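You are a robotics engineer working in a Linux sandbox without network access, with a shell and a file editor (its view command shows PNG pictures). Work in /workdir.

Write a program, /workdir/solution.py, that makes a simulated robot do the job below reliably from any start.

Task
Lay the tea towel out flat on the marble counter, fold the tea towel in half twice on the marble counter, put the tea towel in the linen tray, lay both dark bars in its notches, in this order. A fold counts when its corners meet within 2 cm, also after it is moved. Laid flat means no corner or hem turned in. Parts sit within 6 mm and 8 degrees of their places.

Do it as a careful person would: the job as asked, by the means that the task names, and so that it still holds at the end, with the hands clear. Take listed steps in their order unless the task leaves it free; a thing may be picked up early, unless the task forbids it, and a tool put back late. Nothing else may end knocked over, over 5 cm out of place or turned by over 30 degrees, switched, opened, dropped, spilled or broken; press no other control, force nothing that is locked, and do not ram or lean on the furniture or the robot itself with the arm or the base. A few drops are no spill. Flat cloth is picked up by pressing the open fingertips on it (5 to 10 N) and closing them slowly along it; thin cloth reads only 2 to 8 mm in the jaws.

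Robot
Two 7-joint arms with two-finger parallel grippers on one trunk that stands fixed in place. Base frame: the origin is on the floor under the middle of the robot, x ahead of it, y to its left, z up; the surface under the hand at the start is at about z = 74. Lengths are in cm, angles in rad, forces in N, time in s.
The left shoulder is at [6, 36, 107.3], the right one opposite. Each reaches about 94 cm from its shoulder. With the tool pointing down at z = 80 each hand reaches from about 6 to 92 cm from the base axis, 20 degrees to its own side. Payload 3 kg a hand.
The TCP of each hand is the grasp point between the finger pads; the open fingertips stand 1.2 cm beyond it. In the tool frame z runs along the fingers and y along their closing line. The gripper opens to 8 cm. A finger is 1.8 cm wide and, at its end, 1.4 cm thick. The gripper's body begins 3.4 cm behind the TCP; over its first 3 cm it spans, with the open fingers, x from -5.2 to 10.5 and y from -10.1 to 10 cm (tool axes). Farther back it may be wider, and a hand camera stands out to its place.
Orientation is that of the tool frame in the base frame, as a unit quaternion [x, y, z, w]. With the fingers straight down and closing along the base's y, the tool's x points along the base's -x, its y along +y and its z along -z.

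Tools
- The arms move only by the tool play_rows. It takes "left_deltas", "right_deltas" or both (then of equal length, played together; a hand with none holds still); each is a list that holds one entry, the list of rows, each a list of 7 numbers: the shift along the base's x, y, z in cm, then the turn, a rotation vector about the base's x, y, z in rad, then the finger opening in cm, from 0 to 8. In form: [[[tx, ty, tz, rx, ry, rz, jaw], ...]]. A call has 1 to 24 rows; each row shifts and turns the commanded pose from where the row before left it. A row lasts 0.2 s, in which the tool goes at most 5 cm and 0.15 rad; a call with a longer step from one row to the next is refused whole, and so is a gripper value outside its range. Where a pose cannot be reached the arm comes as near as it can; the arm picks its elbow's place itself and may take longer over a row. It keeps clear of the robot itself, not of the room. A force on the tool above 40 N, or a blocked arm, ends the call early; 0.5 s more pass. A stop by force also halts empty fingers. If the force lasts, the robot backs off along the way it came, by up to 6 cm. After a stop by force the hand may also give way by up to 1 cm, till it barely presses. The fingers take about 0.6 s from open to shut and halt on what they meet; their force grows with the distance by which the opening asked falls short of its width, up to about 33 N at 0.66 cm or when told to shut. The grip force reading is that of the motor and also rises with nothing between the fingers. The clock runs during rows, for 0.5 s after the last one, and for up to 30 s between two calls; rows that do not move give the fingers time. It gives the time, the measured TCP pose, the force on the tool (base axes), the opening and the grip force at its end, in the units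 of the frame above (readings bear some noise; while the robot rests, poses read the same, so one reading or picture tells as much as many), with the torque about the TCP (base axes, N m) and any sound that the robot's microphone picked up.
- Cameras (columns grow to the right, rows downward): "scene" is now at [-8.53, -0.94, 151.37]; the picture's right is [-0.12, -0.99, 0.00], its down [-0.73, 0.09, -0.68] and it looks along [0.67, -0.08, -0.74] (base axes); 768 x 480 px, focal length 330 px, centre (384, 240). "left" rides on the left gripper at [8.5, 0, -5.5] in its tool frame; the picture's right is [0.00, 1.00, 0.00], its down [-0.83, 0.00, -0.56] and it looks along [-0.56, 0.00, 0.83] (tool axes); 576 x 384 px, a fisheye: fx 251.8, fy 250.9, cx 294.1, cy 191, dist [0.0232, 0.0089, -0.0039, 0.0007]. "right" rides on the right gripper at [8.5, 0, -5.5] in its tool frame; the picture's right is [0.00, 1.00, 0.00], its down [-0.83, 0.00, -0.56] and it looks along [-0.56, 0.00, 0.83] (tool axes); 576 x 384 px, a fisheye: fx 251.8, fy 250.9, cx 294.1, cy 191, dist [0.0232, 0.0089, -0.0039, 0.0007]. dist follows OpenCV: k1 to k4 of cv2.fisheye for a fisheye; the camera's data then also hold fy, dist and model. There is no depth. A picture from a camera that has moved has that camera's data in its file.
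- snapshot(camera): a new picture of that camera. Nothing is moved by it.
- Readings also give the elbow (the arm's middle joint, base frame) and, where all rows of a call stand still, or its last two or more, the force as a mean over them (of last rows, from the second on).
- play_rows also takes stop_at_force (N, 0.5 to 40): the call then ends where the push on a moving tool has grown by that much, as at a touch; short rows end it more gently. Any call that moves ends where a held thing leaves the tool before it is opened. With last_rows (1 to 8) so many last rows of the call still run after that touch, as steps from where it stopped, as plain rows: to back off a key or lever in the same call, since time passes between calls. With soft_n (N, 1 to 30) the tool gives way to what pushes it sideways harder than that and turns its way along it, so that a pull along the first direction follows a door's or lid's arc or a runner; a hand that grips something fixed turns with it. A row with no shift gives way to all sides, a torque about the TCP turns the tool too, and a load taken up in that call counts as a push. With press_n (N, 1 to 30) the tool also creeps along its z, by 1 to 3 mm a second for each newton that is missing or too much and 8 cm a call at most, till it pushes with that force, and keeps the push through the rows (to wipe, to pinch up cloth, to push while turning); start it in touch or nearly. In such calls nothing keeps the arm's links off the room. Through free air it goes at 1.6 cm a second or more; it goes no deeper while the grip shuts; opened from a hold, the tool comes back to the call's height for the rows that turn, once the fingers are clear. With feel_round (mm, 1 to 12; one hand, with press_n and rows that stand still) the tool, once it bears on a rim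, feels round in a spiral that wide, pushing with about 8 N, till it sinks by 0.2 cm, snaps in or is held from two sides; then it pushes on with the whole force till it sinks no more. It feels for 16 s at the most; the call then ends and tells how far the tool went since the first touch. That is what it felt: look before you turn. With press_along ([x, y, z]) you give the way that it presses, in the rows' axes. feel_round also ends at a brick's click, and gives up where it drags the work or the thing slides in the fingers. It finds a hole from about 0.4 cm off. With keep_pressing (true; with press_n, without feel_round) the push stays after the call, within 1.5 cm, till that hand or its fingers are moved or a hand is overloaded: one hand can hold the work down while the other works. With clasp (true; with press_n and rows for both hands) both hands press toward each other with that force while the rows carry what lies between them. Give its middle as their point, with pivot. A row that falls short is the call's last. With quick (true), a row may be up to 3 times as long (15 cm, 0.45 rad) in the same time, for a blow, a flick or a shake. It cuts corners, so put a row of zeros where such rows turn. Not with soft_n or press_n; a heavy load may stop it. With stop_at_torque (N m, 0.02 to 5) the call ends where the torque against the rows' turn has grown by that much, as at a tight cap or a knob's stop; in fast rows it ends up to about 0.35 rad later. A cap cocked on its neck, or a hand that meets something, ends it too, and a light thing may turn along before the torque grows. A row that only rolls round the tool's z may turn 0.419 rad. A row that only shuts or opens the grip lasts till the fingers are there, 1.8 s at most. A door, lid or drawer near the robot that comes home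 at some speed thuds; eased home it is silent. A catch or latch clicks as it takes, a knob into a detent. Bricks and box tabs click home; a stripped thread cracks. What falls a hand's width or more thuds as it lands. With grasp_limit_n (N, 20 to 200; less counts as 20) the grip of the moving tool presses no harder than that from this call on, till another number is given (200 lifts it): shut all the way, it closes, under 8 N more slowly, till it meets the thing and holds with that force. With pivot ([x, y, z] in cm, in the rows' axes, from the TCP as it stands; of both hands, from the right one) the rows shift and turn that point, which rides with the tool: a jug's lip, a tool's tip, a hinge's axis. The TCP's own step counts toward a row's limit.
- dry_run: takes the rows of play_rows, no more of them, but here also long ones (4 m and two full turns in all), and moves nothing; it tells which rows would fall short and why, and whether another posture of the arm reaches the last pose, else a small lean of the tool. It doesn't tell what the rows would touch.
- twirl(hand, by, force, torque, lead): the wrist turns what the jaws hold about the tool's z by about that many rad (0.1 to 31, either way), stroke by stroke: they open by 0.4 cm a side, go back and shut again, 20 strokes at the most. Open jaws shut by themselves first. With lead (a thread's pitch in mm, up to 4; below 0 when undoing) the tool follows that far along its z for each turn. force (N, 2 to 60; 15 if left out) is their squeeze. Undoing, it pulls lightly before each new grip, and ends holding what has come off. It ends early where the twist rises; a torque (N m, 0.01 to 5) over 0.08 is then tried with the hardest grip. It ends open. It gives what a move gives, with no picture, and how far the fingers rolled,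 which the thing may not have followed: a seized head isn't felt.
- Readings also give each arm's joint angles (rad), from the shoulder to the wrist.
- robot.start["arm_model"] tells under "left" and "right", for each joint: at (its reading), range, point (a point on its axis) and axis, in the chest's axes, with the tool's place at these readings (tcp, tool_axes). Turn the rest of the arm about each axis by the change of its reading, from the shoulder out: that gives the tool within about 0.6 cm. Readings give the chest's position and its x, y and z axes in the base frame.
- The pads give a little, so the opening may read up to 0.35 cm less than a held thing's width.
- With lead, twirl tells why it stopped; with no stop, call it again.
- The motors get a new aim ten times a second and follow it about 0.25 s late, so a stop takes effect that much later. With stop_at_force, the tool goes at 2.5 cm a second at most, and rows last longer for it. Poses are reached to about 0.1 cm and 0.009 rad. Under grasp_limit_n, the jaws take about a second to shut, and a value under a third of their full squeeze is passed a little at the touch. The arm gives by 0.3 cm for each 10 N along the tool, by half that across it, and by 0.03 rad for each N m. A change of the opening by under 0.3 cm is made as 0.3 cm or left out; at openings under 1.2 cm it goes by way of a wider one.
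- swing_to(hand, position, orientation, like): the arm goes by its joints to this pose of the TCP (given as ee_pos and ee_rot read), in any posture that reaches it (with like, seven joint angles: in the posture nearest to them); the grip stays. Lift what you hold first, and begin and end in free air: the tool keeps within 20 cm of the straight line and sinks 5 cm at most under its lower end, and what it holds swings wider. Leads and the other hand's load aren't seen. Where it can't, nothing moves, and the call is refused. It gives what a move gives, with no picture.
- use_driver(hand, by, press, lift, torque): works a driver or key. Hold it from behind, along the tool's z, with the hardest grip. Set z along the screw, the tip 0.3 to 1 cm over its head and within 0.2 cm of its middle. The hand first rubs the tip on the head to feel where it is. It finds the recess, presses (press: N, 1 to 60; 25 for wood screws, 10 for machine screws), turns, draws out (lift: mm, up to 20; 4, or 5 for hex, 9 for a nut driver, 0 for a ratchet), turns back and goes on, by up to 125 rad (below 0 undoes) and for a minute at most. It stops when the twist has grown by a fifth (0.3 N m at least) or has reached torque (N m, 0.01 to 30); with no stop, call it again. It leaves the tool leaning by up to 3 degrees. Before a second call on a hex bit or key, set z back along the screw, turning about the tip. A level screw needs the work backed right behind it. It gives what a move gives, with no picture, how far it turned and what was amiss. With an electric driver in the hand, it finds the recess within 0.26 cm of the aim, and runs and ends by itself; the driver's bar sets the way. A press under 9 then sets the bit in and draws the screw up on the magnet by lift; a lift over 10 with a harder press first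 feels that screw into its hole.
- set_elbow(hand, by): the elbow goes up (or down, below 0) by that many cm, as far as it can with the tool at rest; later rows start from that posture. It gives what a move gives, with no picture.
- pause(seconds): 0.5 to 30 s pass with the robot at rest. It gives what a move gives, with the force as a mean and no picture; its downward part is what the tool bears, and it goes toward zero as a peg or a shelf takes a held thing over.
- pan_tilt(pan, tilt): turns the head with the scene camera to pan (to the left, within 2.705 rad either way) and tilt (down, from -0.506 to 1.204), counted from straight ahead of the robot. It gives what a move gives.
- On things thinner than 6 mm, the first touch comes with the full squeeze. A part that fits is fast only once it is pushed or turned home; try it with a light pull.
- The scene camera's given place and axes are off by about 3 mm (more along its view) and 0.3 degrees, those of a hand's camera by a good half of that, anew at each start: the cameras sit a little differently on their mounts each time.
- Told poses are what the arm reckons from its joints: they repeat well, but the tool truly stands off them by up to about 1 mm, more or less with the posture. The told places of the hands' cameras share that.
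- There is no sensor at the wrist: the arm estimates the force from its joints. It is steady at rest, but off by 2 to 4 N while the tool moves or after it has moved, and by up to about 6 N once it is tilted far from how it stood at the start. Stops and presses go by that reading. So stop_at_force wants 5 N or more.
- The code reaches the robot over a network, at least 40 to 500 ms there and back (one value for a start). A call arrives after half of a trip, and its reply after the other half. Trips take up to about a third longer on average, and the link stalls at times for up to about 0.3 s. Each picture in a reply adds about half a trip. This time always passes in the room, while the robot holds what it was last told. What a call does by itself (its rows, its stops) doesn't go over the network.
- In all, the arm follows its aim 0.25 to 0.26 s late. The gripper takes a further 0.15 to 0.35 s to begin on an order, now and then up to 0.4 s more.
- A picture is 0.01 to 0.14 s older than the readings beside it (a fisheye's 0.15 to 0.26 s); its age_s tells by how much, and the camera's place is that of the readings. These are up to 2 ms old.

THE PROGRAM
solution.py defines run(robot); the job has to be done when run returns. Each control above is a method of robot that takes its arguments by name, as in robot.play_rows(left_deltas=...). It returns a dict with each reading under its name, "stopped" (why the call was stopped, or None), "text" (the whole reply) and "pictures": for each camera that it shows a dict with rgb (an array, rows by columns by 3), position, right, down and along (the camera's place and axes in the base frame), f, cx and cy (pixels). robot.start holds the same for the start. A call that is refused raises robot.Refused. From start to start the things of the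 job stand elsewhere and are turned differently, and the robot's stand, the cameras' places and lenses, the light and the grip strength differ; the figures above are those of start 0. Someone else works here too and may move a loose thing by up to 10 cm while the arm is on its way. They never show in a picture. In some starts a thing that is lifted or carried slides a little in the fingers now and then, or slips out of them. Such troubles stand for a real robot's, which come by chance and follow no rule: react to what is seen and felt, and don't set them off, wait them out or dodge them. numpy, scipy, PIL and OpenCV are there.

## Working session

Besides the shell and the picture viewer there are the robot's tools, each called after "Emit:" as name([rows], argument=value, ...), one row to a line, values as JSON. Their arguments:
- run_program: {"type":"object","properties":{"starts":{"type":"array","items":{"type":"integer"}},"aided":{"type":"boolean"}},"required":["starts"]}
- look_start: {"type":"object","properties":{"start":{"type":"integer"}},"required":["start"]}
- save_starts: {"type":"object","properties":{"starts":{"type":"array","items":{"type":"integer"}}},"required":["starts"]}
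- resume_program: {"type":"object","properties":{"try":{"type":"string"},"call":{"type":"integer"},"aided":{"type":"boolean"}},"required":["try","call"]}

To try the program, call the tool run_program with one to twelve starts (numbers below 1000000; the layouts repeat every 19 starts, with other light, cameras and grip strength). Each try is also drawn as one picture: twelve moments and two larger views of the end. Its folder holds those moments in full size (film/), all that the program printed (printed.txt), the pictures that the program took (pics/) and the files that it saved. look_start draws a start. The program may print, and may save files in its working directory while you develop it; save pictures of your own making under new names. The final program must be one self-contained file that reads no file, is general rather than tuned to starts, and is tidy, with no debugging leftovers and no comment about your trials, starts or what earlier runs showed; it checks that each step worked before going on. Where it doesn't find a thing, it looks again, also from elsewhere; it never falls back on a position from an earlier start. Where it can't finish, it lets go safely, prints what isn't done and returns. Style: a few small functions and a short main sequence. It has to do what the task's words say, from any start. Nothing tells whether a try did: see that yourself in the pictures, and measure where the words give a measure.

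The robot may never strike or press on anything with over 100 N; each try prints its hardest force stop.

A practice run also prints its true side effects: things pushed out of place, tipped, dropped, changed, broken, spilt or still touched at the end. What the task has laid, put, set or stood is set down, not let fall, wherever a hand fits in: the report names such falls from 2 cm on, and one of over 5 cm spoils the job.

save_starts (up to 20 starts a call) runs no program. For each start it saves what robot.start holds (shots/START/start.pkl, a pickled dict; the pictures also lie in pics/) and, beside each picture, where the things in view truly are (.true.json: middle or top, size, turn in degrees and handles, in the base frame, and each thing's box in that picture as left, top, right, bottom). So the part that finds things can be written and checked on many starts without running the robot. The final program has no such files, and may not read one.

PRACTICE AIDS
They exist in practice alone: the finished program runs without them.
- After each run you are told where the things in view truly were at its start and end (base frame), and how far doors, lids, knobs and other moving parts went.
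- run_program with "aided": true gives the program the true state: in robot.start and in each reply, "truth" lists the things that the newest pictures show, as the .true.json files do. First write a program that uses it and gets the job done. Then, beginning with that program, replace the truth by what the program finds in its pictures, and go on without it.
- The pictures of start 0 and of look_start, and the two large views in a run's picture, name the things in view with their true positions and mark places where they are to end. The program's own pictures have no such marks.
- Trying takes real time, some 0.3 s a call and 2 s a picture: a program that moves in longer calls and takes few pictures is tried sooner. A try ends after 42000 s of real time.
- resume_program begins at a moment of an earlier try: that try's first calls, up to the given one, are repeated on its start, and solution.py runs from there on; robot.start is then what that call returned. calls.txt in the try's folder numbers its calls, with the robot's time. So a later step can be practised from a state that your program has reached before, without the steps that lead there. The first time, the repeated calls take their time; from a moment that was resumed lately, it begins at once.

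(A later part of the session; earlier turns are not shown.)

View /workdir/v/t0.png

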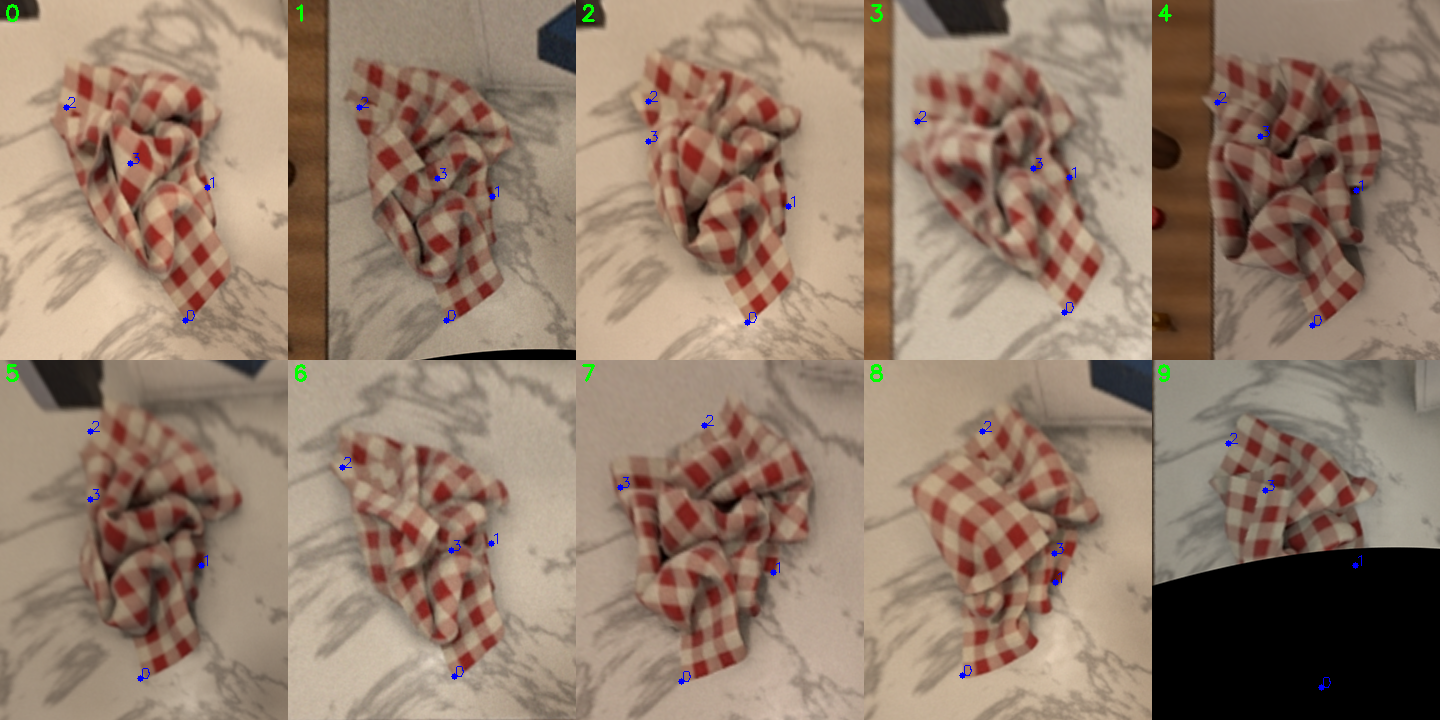

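View /workdir/v/t1.png

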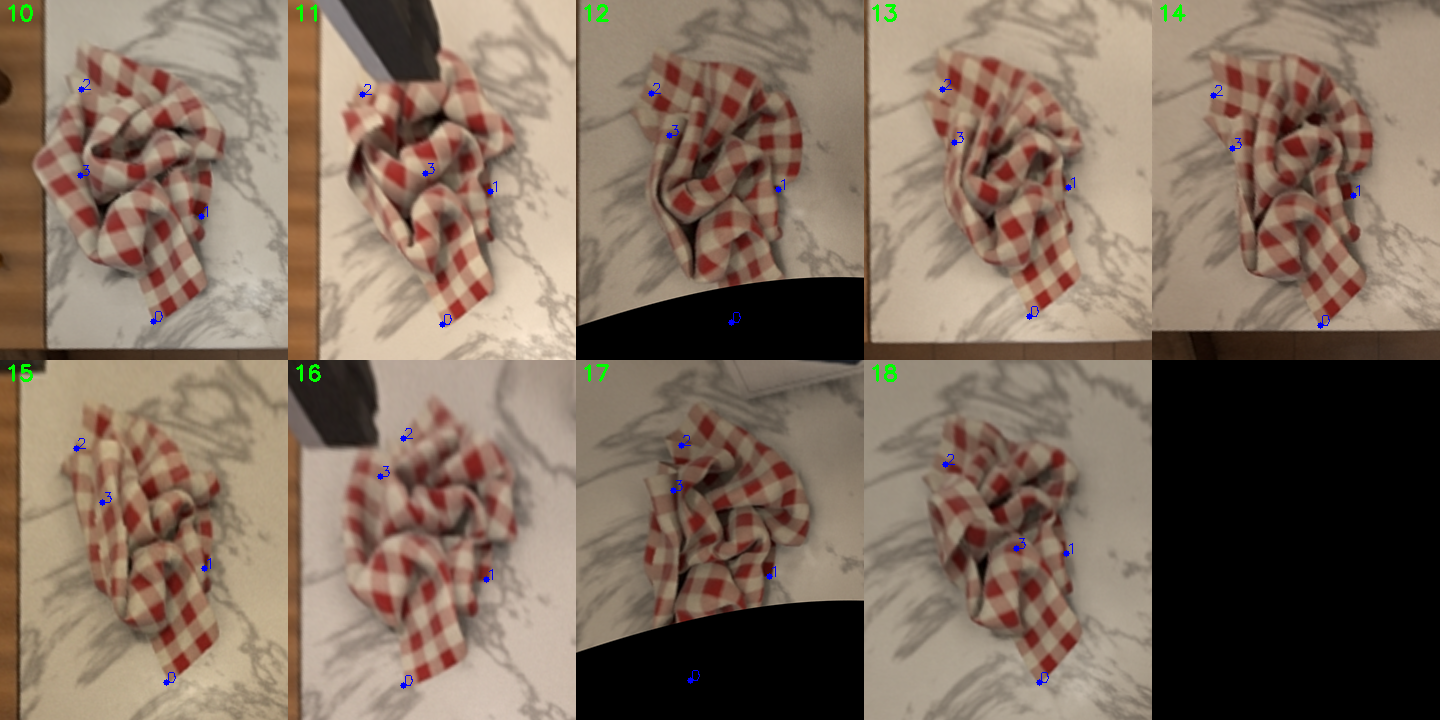

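```bash
mkdir -p /workdir/dev && cd /workdir && cat > dev/base.py <<'EOF'
import time
import numpy as np
import cv2
from scipy.spatial.transform import Rotation as Rot, Slerp

HANDS = ("left", "right")
DOWN = Rot.from_quat([0, 1, 0, 0])

def tool(yaw=0.0, lean=0.0, roll=0.0):
    return Rot.from_euler("z", yaw, degrees=True) * Rot.from_euler("y", -lean, degrees=True) * Rot.from_euler("x", roll, degrees=True) * DOWN

def project(c, P):
    d = np.asarray(P, float) - c["position"]
    x, y, z = d @ c["right"], d @ c["down"], d @ c["along"]
    if "dist" in c:
        r = np.maximum(np.hypot(x, y), 1e-9); th = np.arctan2(r, z); k = c["dist"]
        td = th * (1 + k[0]*th**2 + k[1]*th**4 + k[2]*th**6 + k[3]*th**8)
        return np.stack([c["cx"] + c["f"]*td*x/r, c["cy"] + c["fy"]*td*y/r], -1)
    return np.stack([c["cx"] + c["f"]*x/z, c["cy"] + c["f"]*y/z], -1)

class Bot:
    def __init__(s, robot):
        s.r = robot; s.last = robot.start
        s.jaw = {h: (8.0 if s.last[h + "_opening"] > 7.5 else 0.0 if s.last[h + "_opening"] < 1 else s.last[h + "_opening"]) for h in HANDS}
    def pos(s, h): return np.array(s.last[h + "_ee_pos"], float)
    def rot(s, h): return Rot.from_quat(s.last[h + "_ee_rot"])
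    def note(s, tag=""):
        l = s.last
        print(f"[{l['t']:.1f}] {tag}", *[f"{h[0]}:{l[h+'_ee_pos']} F{l[h+'_force']} o{l[h+'_opening']} g{l[h+'_grip_force']}" for h in HANDS if h+'_ee_pos' in l], l["stopped"] or "")
    def call(s, name, **k):
        r = getattr(s.r, name)(**k)
        s.last = {**s.last, **r}
        return r
    def path(s, paths, **k):
        n = len(next(iter(paths.values())))
        rows = {}
        for h, pts in paths.items():
            p, R = s.pos(h), s.rot(h); rows[h] = []
            for q, Q, j in pts:
                rows[h].append([*map(float, q - p), *map(float, (Q * R.inv()).as_rotvec()), float(j)]); p, R = q, Q
            s.jaw[h] = pts[-1][2]
        for i in range(0, n, 24):
            r = s.call("play_rows", **{h + "_deltas": [rows[h][i:i+24]] for h in rows}, **k)
            if r["stopped"]: break
        return r
    def move(s, step=4.0, n=1, opts={}, **goals):
        g = {}
        for h, a in goals.items():
            a = list(a) + [None] * (3 - len(a))
            p = s.pos(h) if a[0] is None else np.array(a[0], float)
            R = s.rot(h) if a[1] is None else a[1]
            j = s.jaw[h] if a[2] is None else a[2]
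            g[h] = (p, R, j)
            n = max(n, int(np.ceil(np.linalg.norm(p - s.pos(h)) / step)), int(np.ceil((R * s.rot(h).inv()).magnitude() / 0.14)))
        t = np.arange(1, n + 1) / n
        paths = {h: [(s.pos(h) + (p - s.pos(h)) * a, Rot.from_rotvec((R * s.rot(h).inv()).as_rotvec() * a) * s.rot(h), j) for a in t] for h, (p, R, j) in g.items()}
        return s.path(paths, **opts)
    def snap(s, cam):
        r = s.r.snapshot(camera=cam)
        s.truth = r.get("truth")
        return r["pictures"][cam]
    def thing(s, name):
        t = s.truth
        if isinstance(t, dict): t = t["things"]
        return [x for x in t if x["name"] == name]
EOF
cat > dev/e1.py <<'EOF'
def run(robot):
    import os
    print(os.getcwd(), os.listdir("."), os.path.exists("/workdir/dev"))
    b = Bot(robot)
    b.truth = robot.start["truth"]
    print(b.truth)
    tw = b.thing("tea towel")[0]
    tray = b.thing("linen tray")[0]["top"]
    c0 = np.array(tw["own_corners"][0])
    t0=time.time()
    r = b.move(left=([c0[0]+8, c0[1]+2, 95], tool()), right=([tray[0]-8, tray[1], 96], tool(0, 0)))
    print(time.time()-t0, r.keys(), r["text"], r["pictures"].keys())
    b.snap("left"); b.snap("right"); b.snap("scene")
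    b.move(right=([tray[0]-5, tray[1]+18, 88], tool(-90, 0))); b.snap("right")
    b.move(right=([50, -25, 100], tool(0, 0)))
    g = c0 + [2.2, -0.4, 0]
    b.move(left=([g[0], g[1], 77], tool(), 4.0)); b.note("above"); b.snap("left")
    r = b.move(left=([g[0], g[1], 74.8],), step=0.4, opts=dict(stop_at_force=6)); b.note("touch"); print(r["text"])
    rows = [[0,0,0,0,0,0,4.0]]*3 + [[0,0,0,0,0,0,float(j)] for j in np.linspace(3.6, 0, 10)] + [[0,0,0,0,0,0,0]]*2
    r = b.call("play_rows", left_deltas=[rows], press_n=7); b.jaw["left"] = 0; b.note("pinch"); print(r["text"])
    b.snap("left")
    b.move(left=([g[0], g[1], 85],), step=2); b.note("lift"); b.snap("left"); b.snap("scene")
    b.move(left=([58, 10, 120],), step=3); b.note("lift"); b.snap("scene"); print(b.thing("tea towel"))
    b.move(left=([58, 10, 140], tool(0, 30)), step=3); b.note("lift"); b.snap("scene"); print(b.thing("tea towel"))
    b.call("pause", seconds=2); b.snap("scene"); print(b.thing("tea towel"))
EOF
cat dev/base.py dev/e1.py > solution.py
```

```text
(no output)
```

Emit:
run_program(starts=[0], aided=true)

```text
start 0: the program ran to its end; ended at 30 s after 21 calls; force stops 0; side effects: tea towel is still touched; picture: runs/002_start0/film.png
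truly, at the start (base frame, cm): tea towel middle [66.6, 24.0, 76.1], its own corners [[51.0, 19.4, 74.1], [65.8, 16.9, 74.1], [74.7, 32.6, 74.1], [68.4, 25.5, 81.4]], 22% lying open; marble counter top [75.0, -9.0, 74.0], turned 90.0 degrees; linen tray top [73.5, -47.0, 74.8], turned -90.0 degrees; dark bar middle [51.5, -42.7, 74.8], turned -93.0 degrees; dark bar middle [56.5, -46.5, 74.8], turned -92.0 degrees; wing nut middle [55.0, 47.5, 75.2], turned -120.0 degrees; thick washer middle [66.5, 48.5, 74.4], turned -90.0 degrees; pusher block middle [74.0, 47.5, 75.8], turned -90.0 degrees; linen tray middle [73.5, -47.0, 76.3], turned -90.0 degrees; wing nut middle [59.5, 54.5, 75.2], turned -70.0 degrees
truly, at the end (base frame, cm): tea towel middle [60.4, 9.4, 113.7], its own corners [[56.3, 10.0, 138.3], [58.7, 15.7, 99.7], [62.0, 6.3, 88.5], [63.2, 6.1, 109.7]], 9% lying open; marble counter top [75.0, -9.0, 74.0], turned 90.0 degrees; linen tray top [73.5, -47.0, 74.8], turned -90.0 degrees; dark bar middle [51.5, -42.7, 74.8], turned -93.0 degrees; dark bar middle [56.5, -46.5, 74.8], turned -92.0 degrees; linen tray middle [73.5, -47.0, 76.3], turned -90.0 degrees
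truly, parts that move: blue mailer left inner wall turns from 90 (shut) to 0 (open) degrees: -0 at the start, -0 to -0 on the way, -0 at the end
s z of: [4.712, -2.443]
chest position: [-0.0, 0.04, 107.3]
chest axes: [[1.0, 0.0, 0.0001], [0.0, 1.0, 0.0], [-0.0001, 0.0, 1.0]]
head pan, tilt: [-0.119, 0.827]
stopped in row 6 (left hand): the force on the tool changed by as much as was asked; the commanded pose now lies on the row's line, as far along as the tool got
[18.9] pinch l:[53.24, 18.92, 75.42] F[-0.5, 1.8, 7.5] o0.25 g32.7 r:[49.99, -25.04, 99.94] F[0.5, -0.4, 0.0] o8.0 g0.2 
t: 18.9
left_ee_pos: [53.24, 18.92, 75.42]
left_ee_rot: [-0.001, 1.0, 0.0, 0.003]
left_force: [-0.5, 1.8, 7.5]
left_mean force: [-0.73, 1.53, 6.85]
left_moment: [-0.37, -0.03, -0.06]
left_opening: 0.25
left_grip_force: 32.7
left_joint angles: [0.278, 0.518, 0.054, 2.344, -0.103, 0.276, 0.424]
left_elbow: [27.81, 29.3, 130.69]
right_ee_pos: [49.99, -25.04, 99.94]
right_ee_rot: [0.0, 1.0, -0.002, -0.003]
right_force: [0.5, -0.4, 0.0]
right_mean force: [0.49, -0.35, -0.07]
right_moment: [-0.03, 0.14, 0.01]
right_opening: 8.0
right_grip_force: 0.2
right_joint angles: [0.305, -0.182, -0.061, 2.473, -0.016, 0.857, 0.257]
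right_elbow: [8.49, -35.72, 139.89]
left joints allow a turn about the tool's z of: [4.712, -2.443]
chest position: [-0.0, 0.04, 107.3]
chest axes: [[1.0, 0.0, 0.0001], [0.0, 1.0, 0.0], [-0.0001, 0.0, 1.0]]
head pan, tilt: [-0.119, 0.827]
[20.8] lift l:[53.09, 19.09, 84.7] F[-0.4, 1.0, -0.5] o0.25 g32.9 r:[50.02, -25.03, 99.92] F[0.9, 0.1, 0.3] o8.0 g0.0 
[24.6] lift l:[58.06, 9.98, 120.06] F[-1.0, 0.8, -1.6] o0.25 g33.2 r:[50.0, -25.02, 99.93] F[0.3, 1.0, -0.2] o8.0 g0.1 
[{'name': 'tea towel', 'centre': [60.5, 9.7, 92.8], 'corners': [[55.3, 17.3, 83.6], [51.6, 1.9, 79.8], [69.6, 6.9, 77.0], [61.0, 17.7, 74.1]], 'top_z': 119.8, 'own_corners': [[55.7, 10.0, 119.5], [51.6, 1.9, 79.8], [59.3, 15.4, 74.1], [64.5, 9.8, 88.1]], 'lies_open': 0.11}]
[26.9] lift l:[58.01, 9.97, 140.1] F[-0.6, 1.2, -2.0] o0.25 g33.6 r:[50.02, -25.04, 99.91] F[0.2, 0.7, -0.2] o8.0 g0.0 
[{'name': 'tea towel', 'centre': [60.2, 9.4, 113.8], 'corners': [[54.1, 8.9, 101.9], [57.7, -0.7, 98.1], [68.7, 11.4, 106.2], [62.8, 15.3, 99.9]], 'top_z': 140.9, 'own_corners': [[56.3, 10.0, 138.4], [62.8, 15.3, 99.9], [58.6, 5.9, 88.5], [60.6, 5.2, 109.8]], 'lies_open': 0.09}]
[{'name': 'tea towel', 'centre': [60.4, 9.3, 113.7], 'corners': [[55.8, 5.4, 101.8], [65.4, 0.7, 97.4], [66.1, 15.8, 106.1], [58.7, 15.7, 99.7]], 'top_z': 140.9, 'own_corners': [[56.3, 10.0, 138.3], [58.7, 15.7, 99.7], [62.0, 6.2, 88.5], [63.2, 6.0, 109.7]], 'lies_open': 0.09}]
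```

```bash
cd /workdir && ls -R runs/002_start0 | head -120; cat runs/002_start0/calls.txt; head -c 5000 runs/002_start0/printed.txt
```

```text
runs/002_start0:
calls.txt
film
film.png
pics
printed.txt
solution.py

runs/002_start0/film:
00_0s.png
01_3s.png
02_3s.png
03_9s.png
04_19s.png
05_21s.png
06_21s.png
07_25s.png
08_27s.png
09_30s.png
10_30s.png
11_30s.png

runs/002_start0/pics:
000_left.json
000_left.png
000_right.json
000_right.png
000_scene.json
000_scene.png
002_left.json
002_left.png
003_right.json
003_right.png
004_scene.json
004_scene.png
006_right.json
006_right.png
010_left.json
010_left.png
014_left.json
014_left.png
016_left.json
016_left.png
017_scene.json
017_scene.png
019_scene.json
019_scene.png
021_scene.json
021_scene.png
023_scene.json
023_scene.png
1 2.0 s play_rows
2 2.2 s snapshot
3 2.4 s snapshot
4 2.6 s snapshot
5 5.8 s play_rows
6 5.9 s snapshot
7 9.1 s play_rows
8 10.7 s play_rows
9 10.9 s snapshot
10 12.9 s play_rows
11 18.9 s play_rows
12 19.1 s snapshot
13 20.8 s play_rows
14 21.0 s snapshot
15 21.3 s snapshot
16 24.6 s play_rows
17 24.8 s snapshot
18 26.9 s play_rows
19 27.1 s snapshot
20 29.8 s pause
21 30.0 s snapshot
/workdir/runs/002_start0 ['.link', 'solution.py', 'printed.txt', 'pics'] True
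[{'name': 'tea towel', 'centre': [66.6, 24.0, 76.1], 'corners': [[51.0, 19.4, 74.1], [57.3, 14.7, 74.2], [79.5, 32.3, 75.3], [73.3, 34.6, 74.4]], 'top_z': 81.4, 'own_corners': [[51.0, 19.4, 74.1], [65.8, 16.9, 74.1], [74.7, 32.6, 74.1], [68.4, 25.5, 81.4]], 'lies_open': 0.22}, {'name': 'marble counter', 'top': [75.0, -9.0, 74.0], 'size': [101.0, 59.0], 'yaw': 90.0}, {'name': 'linen tray', 'top': [73.5, -47.0, 74.8], 'size': [21.6, 26.8], 'yaw': -90.0}, {'name': 'dark bar', 'centre': [51.5, -42.7, 74.8], 'size': [24.4, 1.6, 1.6], 'yaw': -93.0, 'tilt': 0, 'foot_top_z': [74.0, 75.6]}, {'name': 'dark bar', 'centre': [56.5, -46.5, 74.8], 'size': [24.4, 1.6, 1.6], 'yaw': -92.0, 'tilt': 0, 'foot_top_z': [74.0, 75.6]}, {'name': 'wing nut', 'centre': [55.0, 47.5, 75.2], 'size': [4.2, 1.7, 2.3], 'yaw': -120.0, 'tilt': 0, 'foot_top_z': [74.0, 76.3]}, {'name': 'thick washer', 'centre': [66.5, 48.5, 74.4], 'size': [2.5, 2.5, 0.8], 'yaw': -90.0, 'tilt': 0, 'foot_top_z': [74.0, 74.8]}, {'name': 'pusher block', 'centre': [74.0, 47.5, 75.8], 'size': [4.0, 4.0, 3.6], 'yaw': -90.0, 'tilt': 0, 'foot_top_z': [74.0, 77.6]}, {'name': 'linen tray', 'centre': [73.5, -47.0, 76.3], 'size': [22.8, 28.0, 4.6], 'yaw': -90.0, 'tilt': 0, 'foot_top_z': [74.0, 78.6]}, {'name': 'wing nut', 'centre': [59.5, 54.5, 75.2], 'size': [4.2, 1.7, 2.3], 'yaw': -70.0, 'tilt': 0, 'foot_top_z': [74.0, 76.3]}]
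3.1993565559387207 dict_keys(['stopped', 'text', 't', 'left_ee_pos', 'left_ee_rot', 'left_force', 'left_moment', 'left_opening', 'left_grip_force', 'left_joint angles', 'left_elbow', 'right_ee_pos', 'right_ee_rot', 'right_force', 'right_moment', 'right_opening', 'right_grip_force', 'right_joint angles', 'right_elbow', "left joints allow a turn about the tool's z of", "right joints allow a turn about the tool's z of", 'chest position', 'chest axes', 'head pan, tilt', 'truth', 'pictures']) t: 2.0
left_ee_pos: [58.99, 21.46, 95.04]
left_ee_rot: [0.0, 1.0, 0.0, 0.001]
left_force: [-1.4, 0.7, 0.5]
left_moment: [-0.15, -0.1, -0.06]
left_opening: 8.0
left_grip_force: 0.0
left_joint angles: [0.182, 0.164, 0.087, 2.196, -0.021, 0.782, 0.283]
left_elbow: [18.9, 32.9, 137.11]
right_ee_pos: [65.49, -47.04, 96.09]
right_ee_rot: [0.0, 1.0, 0.0, 0.001]
right_force: [1.6, 1.8, 1.2]
right_moment: [-0.21, 0.33, -0.14]
right_opening: 8.0
right_grip_force: 0.0
right_joint angles: [-0.117, 0.295, -0.072, 1.977, 0.028, 0.871, -0.202]
right_elbow: [22.9, -38.62, 135.21]
left joints allow a turn about the tool's z of: [4.014, -1.745]
right joints allow a turn about the tool's z of: [2.793, -4.014]
chest position: [-0.03, 0.06, 107.3]
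chest axes: [[1.0, 0.0, 0.0004], [0.0, 1.0, -0.0002], [-0.0004, 0.0002, 1.0]]
head pan, tilt: [-0.119, 0.827] dict_keys([])
[10.7] above l:[53.24, 18.99, 77.06] F[-1.1, 1.0, 1.0] o4.0 g0.0 r:[49.98, -25.03, 99.95] F[0.5, 0.4, -0.3] o8.0 g0.1 
[12.9] touch l:[53.22, 18.97, 75.45] F[-0.2, 1.3, 1.7] o4.0 g0.0 r:[49.99, -25.03, 99.94] F[0.4, -0.3, 0.0] o8.0 g0.0 stopped in row 6 (left hand): the force on the tool changed by as much as was asked; the commanded pose now lies on the row's line, as far along as the tool got
t: 12.9
left_ee_pos: [53.22, 18.97, 75.45]
left_ee_rot: [0.0, 1.0, 0.0, 0.001]
left_force: [-0.2, 1.3, 1.7]
left_moment: [-0.22, 0.04, -0.04]
left_opening: 4.0
left_grip_force: 0.0
left_joint angles: [0.274, 0.517, 0.056, 2.342, -0.103, 0.283, 0.421]
left_elbow: [27.81, 29.39, 130.7]
right_ee_pos: [49.99, -25.03, 99.94]
right_ee_rot: [0.0, 1.0, -0.002, -0.003]
right_force: [0.4, -0.3, 0.0]
right_moment: [-0.04, 0.13, 0.01]
right_opening: 8.0
right_grip_force: 0.0
right_joint angles: [0.305, -0.182, -0.061, 2.473, -0.016, 0.857, 0.257]
right_elbow: [8.51, -35.79, 139.92]
left joints allow a turn about the tool's z of: [4.712, -2.443]
chest position: [-0.0, 0.04, 107.3]
chest axes: [[1.0, 0.0, 0.0001], [0.0, 1.0, 0.0], [-0.0001, 0.0, 1.0]]
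head pan, tilt: [-0.119, 0.827]
stopped in row 6 (left hand): the force on the tool changed by as much as was asked; the commanded pose now lies on the row's line, as far along as the tool got
[18.9] pinch l:[53.24, 18.92, 75.42] F[-0.5, 1.8, 7.5] o0.25 g32.7 r:[49.99, -25.04, 99.94] F[0.5, -0.4, 0.0] o8.0 g0.2 
t: 18.9
left_ee_pos: [53.24, 18.92, 75.42]
left_ee_rot: [-0.001, 1.0, 0.0, 0.003]
left_force: [-0.5, 1.8, 7.5]
left_mean force: [-0.73, 1.53, 6.85]
left_moment: [-0.37, -0.03, -0.06]
left_opening: 0.25
left_grip_force: 32.7
left_joint angles: [0.278, 0.518, 0.054, 2.344, -0.103, 0.276, 0.424]
left_elbow: [27.81, 29.3, 130.69]
right_ee_pos: [49.99, -25.04, 99.94]
right_ee_rot: [0.0, 1.0, -0.002, -0.003]
right_force: [0.5, -0.4, 0.0]
right_mean force: [0.49, -0.35, -0.07]
right_moment: [-0.03, 0.14, 0.01]
right_opening: 8.0
right_grip_force: 0.2
right_joint angles: [0.305, -0.182, -0.061, 2.473, -0.016, 0.857, 0.257]
right_elbow: [8.49, -35.72, 139.89]
left joints allow a turn about the tool's z of: [4.712, -2.443]
```

View /workdir/runs/002_start0/film.png

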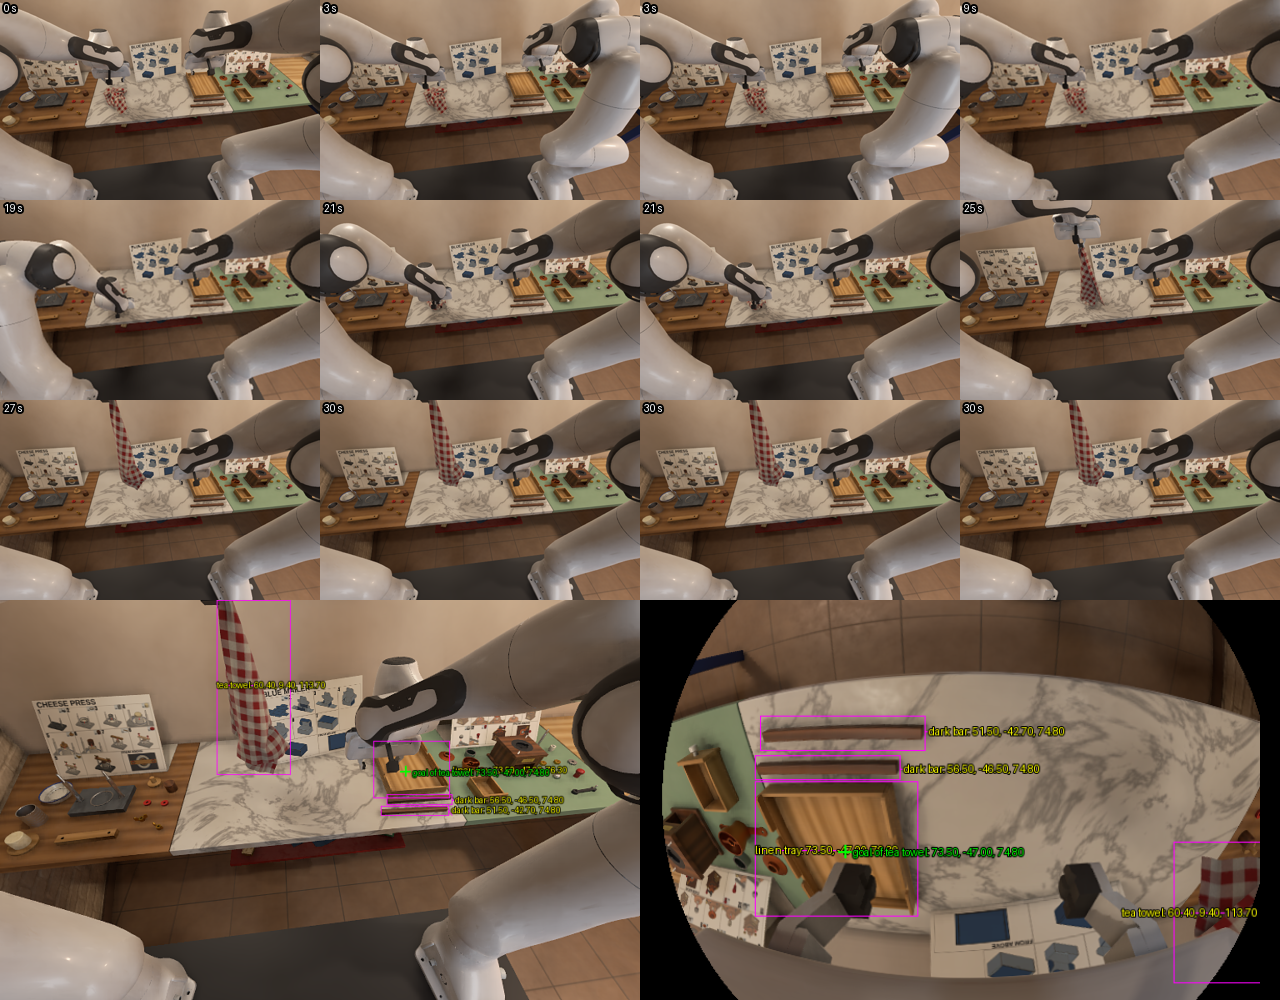

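```bash
cd /workdir/runs/002_start0/pics && ls -la --time-style=full-iso . | head -40; python3 -c "
import cv2,numpy as np
r=lambda n:cv2.imread(n+'.png')
cv2.imwrite('/workdir/v/a.png',np.vstack([np.hstack([r('002_left'),r('010_left')]),np.hstack([r('014_left'),r('016_left')])]))
cv2.imwrite('/workdir/v/b.png',np.hstack([cv2.resize(r('003_right')[:,130:460],None,fx=2,fy=2,interpolation=cv2.INTER_CUBIC),cv2.resize(r('006_right')[:,60:460],None,fx=2,fy=2,interpolation=cv2.INTER_CUBIC)]))
"
```

```text
total 5476
drwxr-xr-x 2 agent agent   4096 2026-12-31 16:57:53.984847326 +0000 .
drwxr-xr-x 4 agent agent   4096 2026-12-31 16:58:22.045579072 +0000 ..
-rw-r--r-- 1 agent agent    267 1970-01-01 00:00:00.000000000 +0000 000_left.json
-rw-r--r-- 1 agent agent 307248 1970-01-01 00:00:00.000000000 +0000 000_left.png
-rw-r--r-- 1 agent agent    271 1970-01-01 00:00:00.000000000 +0000 000_right.json
-rw-r--r-- 1 agent agent 345926 1970-01-01 00:00:00.000000000 +0000 000_right.png
-rw-r--r-- 1 agent agent    194 1970-01-01 00:00:00.000000000 +0000 000_scene.json
-rw-r--r-- 1 agent agent 508460 1970-01-01 00:00:00.000000000 +0000 000_scene.png
-rw-r--r-- 1 agent agent    270 1970-01-01 00:00:00.000000000 +0000 002_left.json
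-rw-r--r-- 1 agent agent 305901 1970-01-01 00:00:00.000000000 +0000 002_left.png
-rw-r--r-- 1 agent agent    268 1970-01-01 00:00:00.000000000 +0000 003_right.json
-rw-r--r-- 1 agent agent 341785 1970-01-01 00:00:00.000000000 +0000 003_right.png
-rw-r--r-- 1 agent agent    197 1970-01-01 00:00:00.000000000 +0000 004_scene.json
-rw-r--r-- 1 agent agent 503822 1970-01-01 00:00:00.000000000 +0000 004_scene.png
-rw-r--r-- 1 agent agent    268 1970-01-01 00:00:00.000000000 +0000 006_right.json
-rw-r--r-- 1 agent agent 334442 1970-01-01 00:00:00.000000000 +0000 006_right.png
-rw-r--r-- 1 agent agent    268 1970-01-01 00:00:00.000000000 +0000 010_left.json
-rw-r--r-- 1 agent agent 280342 1970-01-01 00:00:00.000000000 +0000 010_left.png
-rw-r--r-- 1 agent agent    267 1970-01-01 00:00:00.000000000 +0000 014_left.json
-rw-r--r-- 1 agent agent 277255 1970-01-01 00:00:00.000000000 +0000 014_left.png
-rw-r--r-- 1 agent agent    266 1970-01-01 00:00:00.000000000 +0000 016_left.json
-rw-r--r-- 1 agent agent 296825 1970-01-01 00:00:00.000000000 +0000 016_left.png
-rw-r--r-- 1 agent agent    197 1970-01-01 00:00:00.000000000 +0000 017_scene.json
-rw-r--r-- 1 agent agent 493555 1970-01-01 00:00:00.000000000 +0000 017_scene.png
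-rw-r--r-- 1 agent agent    201 1970-01-01 00:00:00.000000000 +0000 019_scene.json
-rw-r--r-- 1 agent agent 509243 1970-01-01 00:00:00.000000000 +0000 019_scene.png
-rw-r--r-- 1 agent agent    197 1970-01-01 00:00:00.000000000 +0000 021_scene.json
-rw-r--r-- 1 agent agent 501148 1970-01-01 00:00:00.000000000 +0000 021_scene.png
-rw-r--r-- 1 agent agent    197 1970-01-01 00:00:00.000000000 +0000 023_scene.json
-rw-r--r-- 1 agent agent 501807 1970-01-01 00:00:00.000000000 +0000 023_scene.png
```

View /workdir/v/a.png

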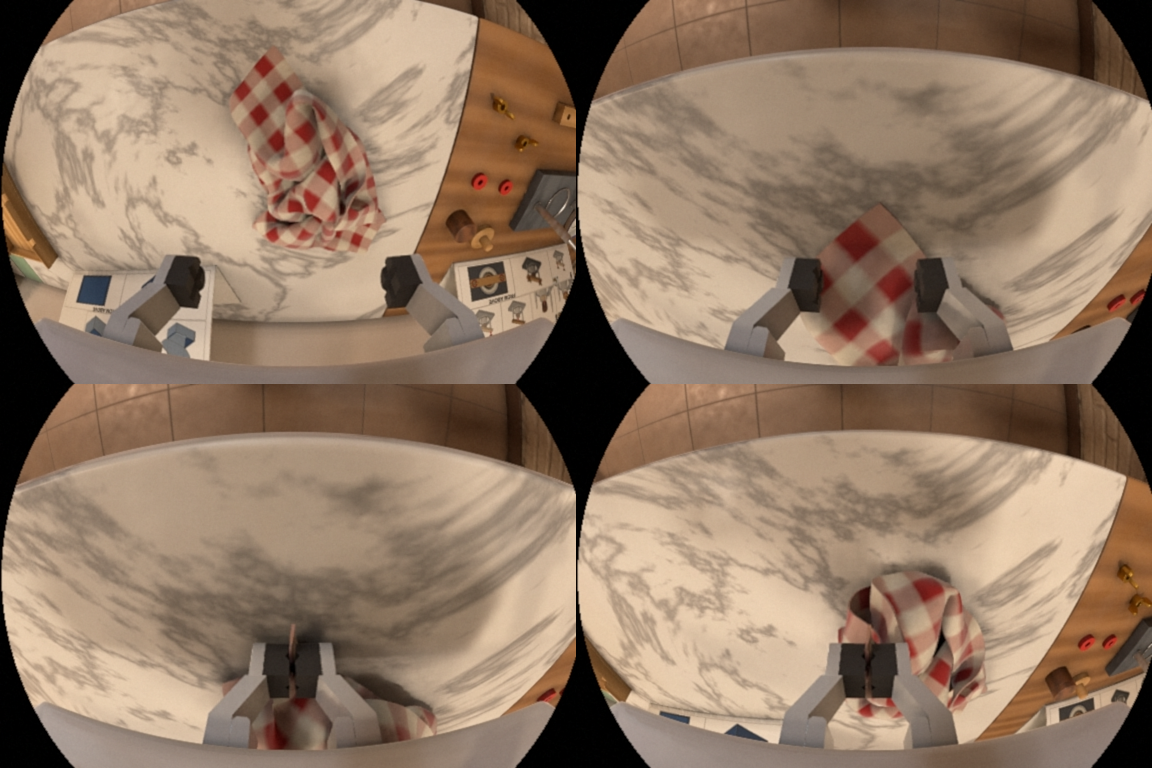

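View /workdir/v/b.png

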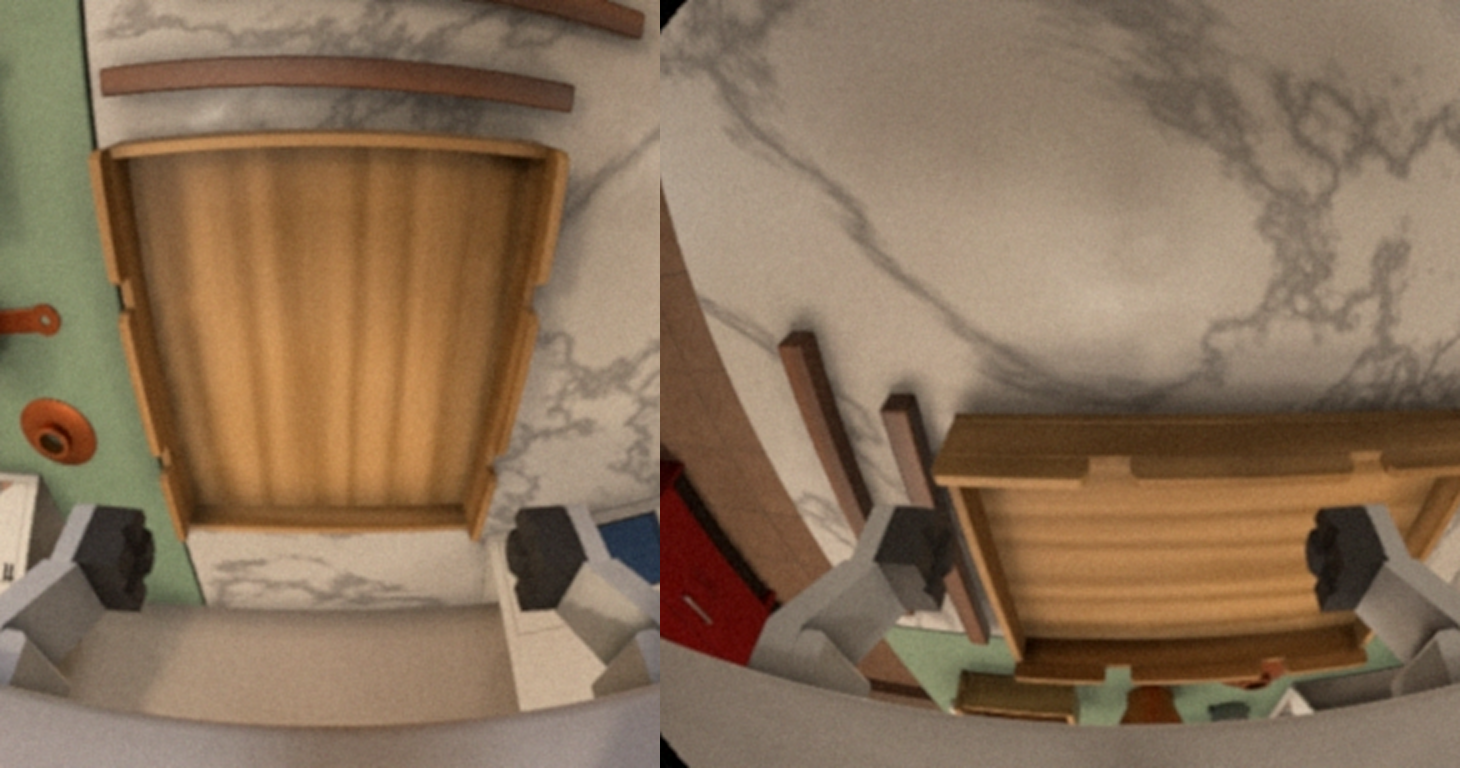

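```bash
cd /workdir && python3 -c "
import json
for i in range(19):
  for c in ('scene','left','right'):
    t=json.load(open(f'shots/{i}/pics/000_{c}.true.json'))['things']
    m=[x for x in t if x['name']=='marble counter']
    l=[x for x in t if 'leaflet' in x['name']]
    if l and m: print(i,m[0]['top'],l); break
"
cat >> dev/base.py <<'EOF'
    def pinch(s, hands, width, force=7, steps=8):
        rows = [[0,0,0,0,0,0,float(width)]]*1 + [[0,0,0,0,0,0,float(j)] for j in np.linspace(width, 0, steps + 1)[1:]]
        r = s.call("play_rows", **{h + "_deltas": [rows] for h in hands}, press_n=force)
        for h in hands: s.jaw[h] = 0
        return r
    def corners(s):
        t = s.last["truth"]
        tw = [x for x in t if x["name"] == "tea towel"]
        if not tw: return None
        print("   corners", tw[0]["own_corners"], tw[0]["lies_open"], tw[0]["top_z"])
        return np.array(tw[0]["own_corners"])
EOF
cat > dev/e2.py <<'EOF'
def run(robot):
    b = Bot(robot)
    b.truth = robot.start["truth"]
    cx, cy, _ = b.thing("marble counter")[0]["top"]
    front = cx - 29.5
    tw = b.thing("tea towel")[0]
    c0 = np.array(tw["own_corners"][0])
    d = np.array(tw["centre"]) - c0; d[2] = 0; d /= np.linalg.norm(d)
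    g = c0 + [2.2, 0, 0]
    t0 = time.time()
    b.move(left=([g[0], g[1], 80], tool(), 4.0), right=([front+10, cy-25, 105], tool()))
    b.move(left=([g[0], g[1], 75.6],), step=2)
    b.pinch(["left"], 4.0); b.note("pinch"); print(time.time()-t0)
    b.move(left=([g[0], g[1], 100],), step=4)
    b.move(left=([front+18, cy+20, 132], tool(0, 0)), step=4); b.note("hang"); b.corners(); print(time.time()-t0)
    b.move(left=([front+18, cy-8, 130], tool(-45, 0)), step=3); b.note("hang"); b.corners()
    b.snap("scene")
    b.move(left=([front+18, cy+42, 80], tool(-90, 0)), step=3); b.note("laid"); b.corners(); print(time.time()-t0)
    b.move(right=([front+26, cy+2, 100], tool(0,0)))
    b.snap("right"); b.snap("scene"); b.corners(); print(time.time()-t0)
EOF
cat dev/base.py dev/e2.py > solution.py
```

```text
1 [64.9, 1.0, 74.0] [{'name': 'mailer leaflet', 'centre': [78.6, 12.8, 88.7], 'size': [42.0, 12.6, 29.3], 'yaw': -93.0, 'tilt': 0, 'foot_top_z': [74.0, 103.3], 'box': [247, 91, 396, 193]}]
4 [70.0, -4.0, 74.0] [{'name': 'mailer leaflet', 'centre': [87.5, -2.2, 88.7], 'size': [42.0, 12.6, 29.3], 'yaw': -99.0, 'tilt': 0, 'foot_top_z': [74.0, 103.3], 'box': [303, 74, 454, 186]}]
5 [75.0, -9.0, 74.0] [{'name': 'mailer leaflet', 'centre': [93.9, 4.0, 88.7], 'size': [42.0, 12.6, 29.3], 'yaw': -86.0, 'tilt': 0, 'foot_top_z': [74.0, 103.3], 'box': [264, 92, 380, 195]}]
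6 [70.0, -14.0, 74.0] [{'name': 'mailer leaflet', 'centre': [86.4, -7.9, 88.7], 'size': [42.0, 12.6, 29.3], 'yaw': -98.0, 'tilt': 0, 'foot_top_z': [74.0, 103.3], 'box': [305, 101, 429, 190]}]
8 [69.9, -4.0, 74.0] [{'name': 'mailer leaflet', 'centre': [83.2, 5.1, 88.7], 'size': [42.0, 12.6, 29.3], 'yaw': -91.0, 'tilt': 0, 'foot_top_z': [74.0, 103.3], 'box': [270, 79, 420, 191]}]
9 [64.9, 1.0, 74.0] [{'name': 'mailer leaflet', 'centre': [77.1, 3.1, 88.7], 'size': [42.0, 12.6, 29.3], 'yaw': -77.0, 'tilt': 0, 'foot_top_z': [74.0, 103.3], 'box': [297, 88, 458, 211]}]
10 [74.9, 1.0, 74.0] [{'name': 'mailer leaflet', 'centre': [92.6, 14.0, 88.7], 'size': [42.0, 12.6, 29.3], 'yaw': -85.0, 'tilt': 0, 'foot_top_z': [74.0, 103.3], 'box': [311, 127, 414, 205]}]
12 [69.9, 1.0, 74.0] [{'name': 'mailer leaflet', 'centre': [89.1, 0.5, 88.7], 'size': [42.0, 12.6, 29.3], 'yaw': -80.0, 'tilt': 0, 'foot_top_z': [74.0, 103.3], 'box': [319, 94, 453, 201]}]
14 [74.9, 6.0, 74.0] [{'name': 'mailer leaflet', 'centre': [89.5, 16.8, 88.7], 'size': [42.0, 12.6, 29.3], 'yaw': -84.0, 'tilt': 0, 'foot_top_z': [74.0, 103.3], 'box': [307, 114, 427, 201]}]
17 [70.0, -4.0, 74.0] [{'name': 'mailer leaflet', 'centre': [86.6, 6.6, 88.7], 'size': [42.0, 12.6, 29.3], 'yaw': -77.0, 'tilt': 0, 'foot_top_z': [74.0, 103.3], 'box': [271, 87, 415, 207]}]
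```

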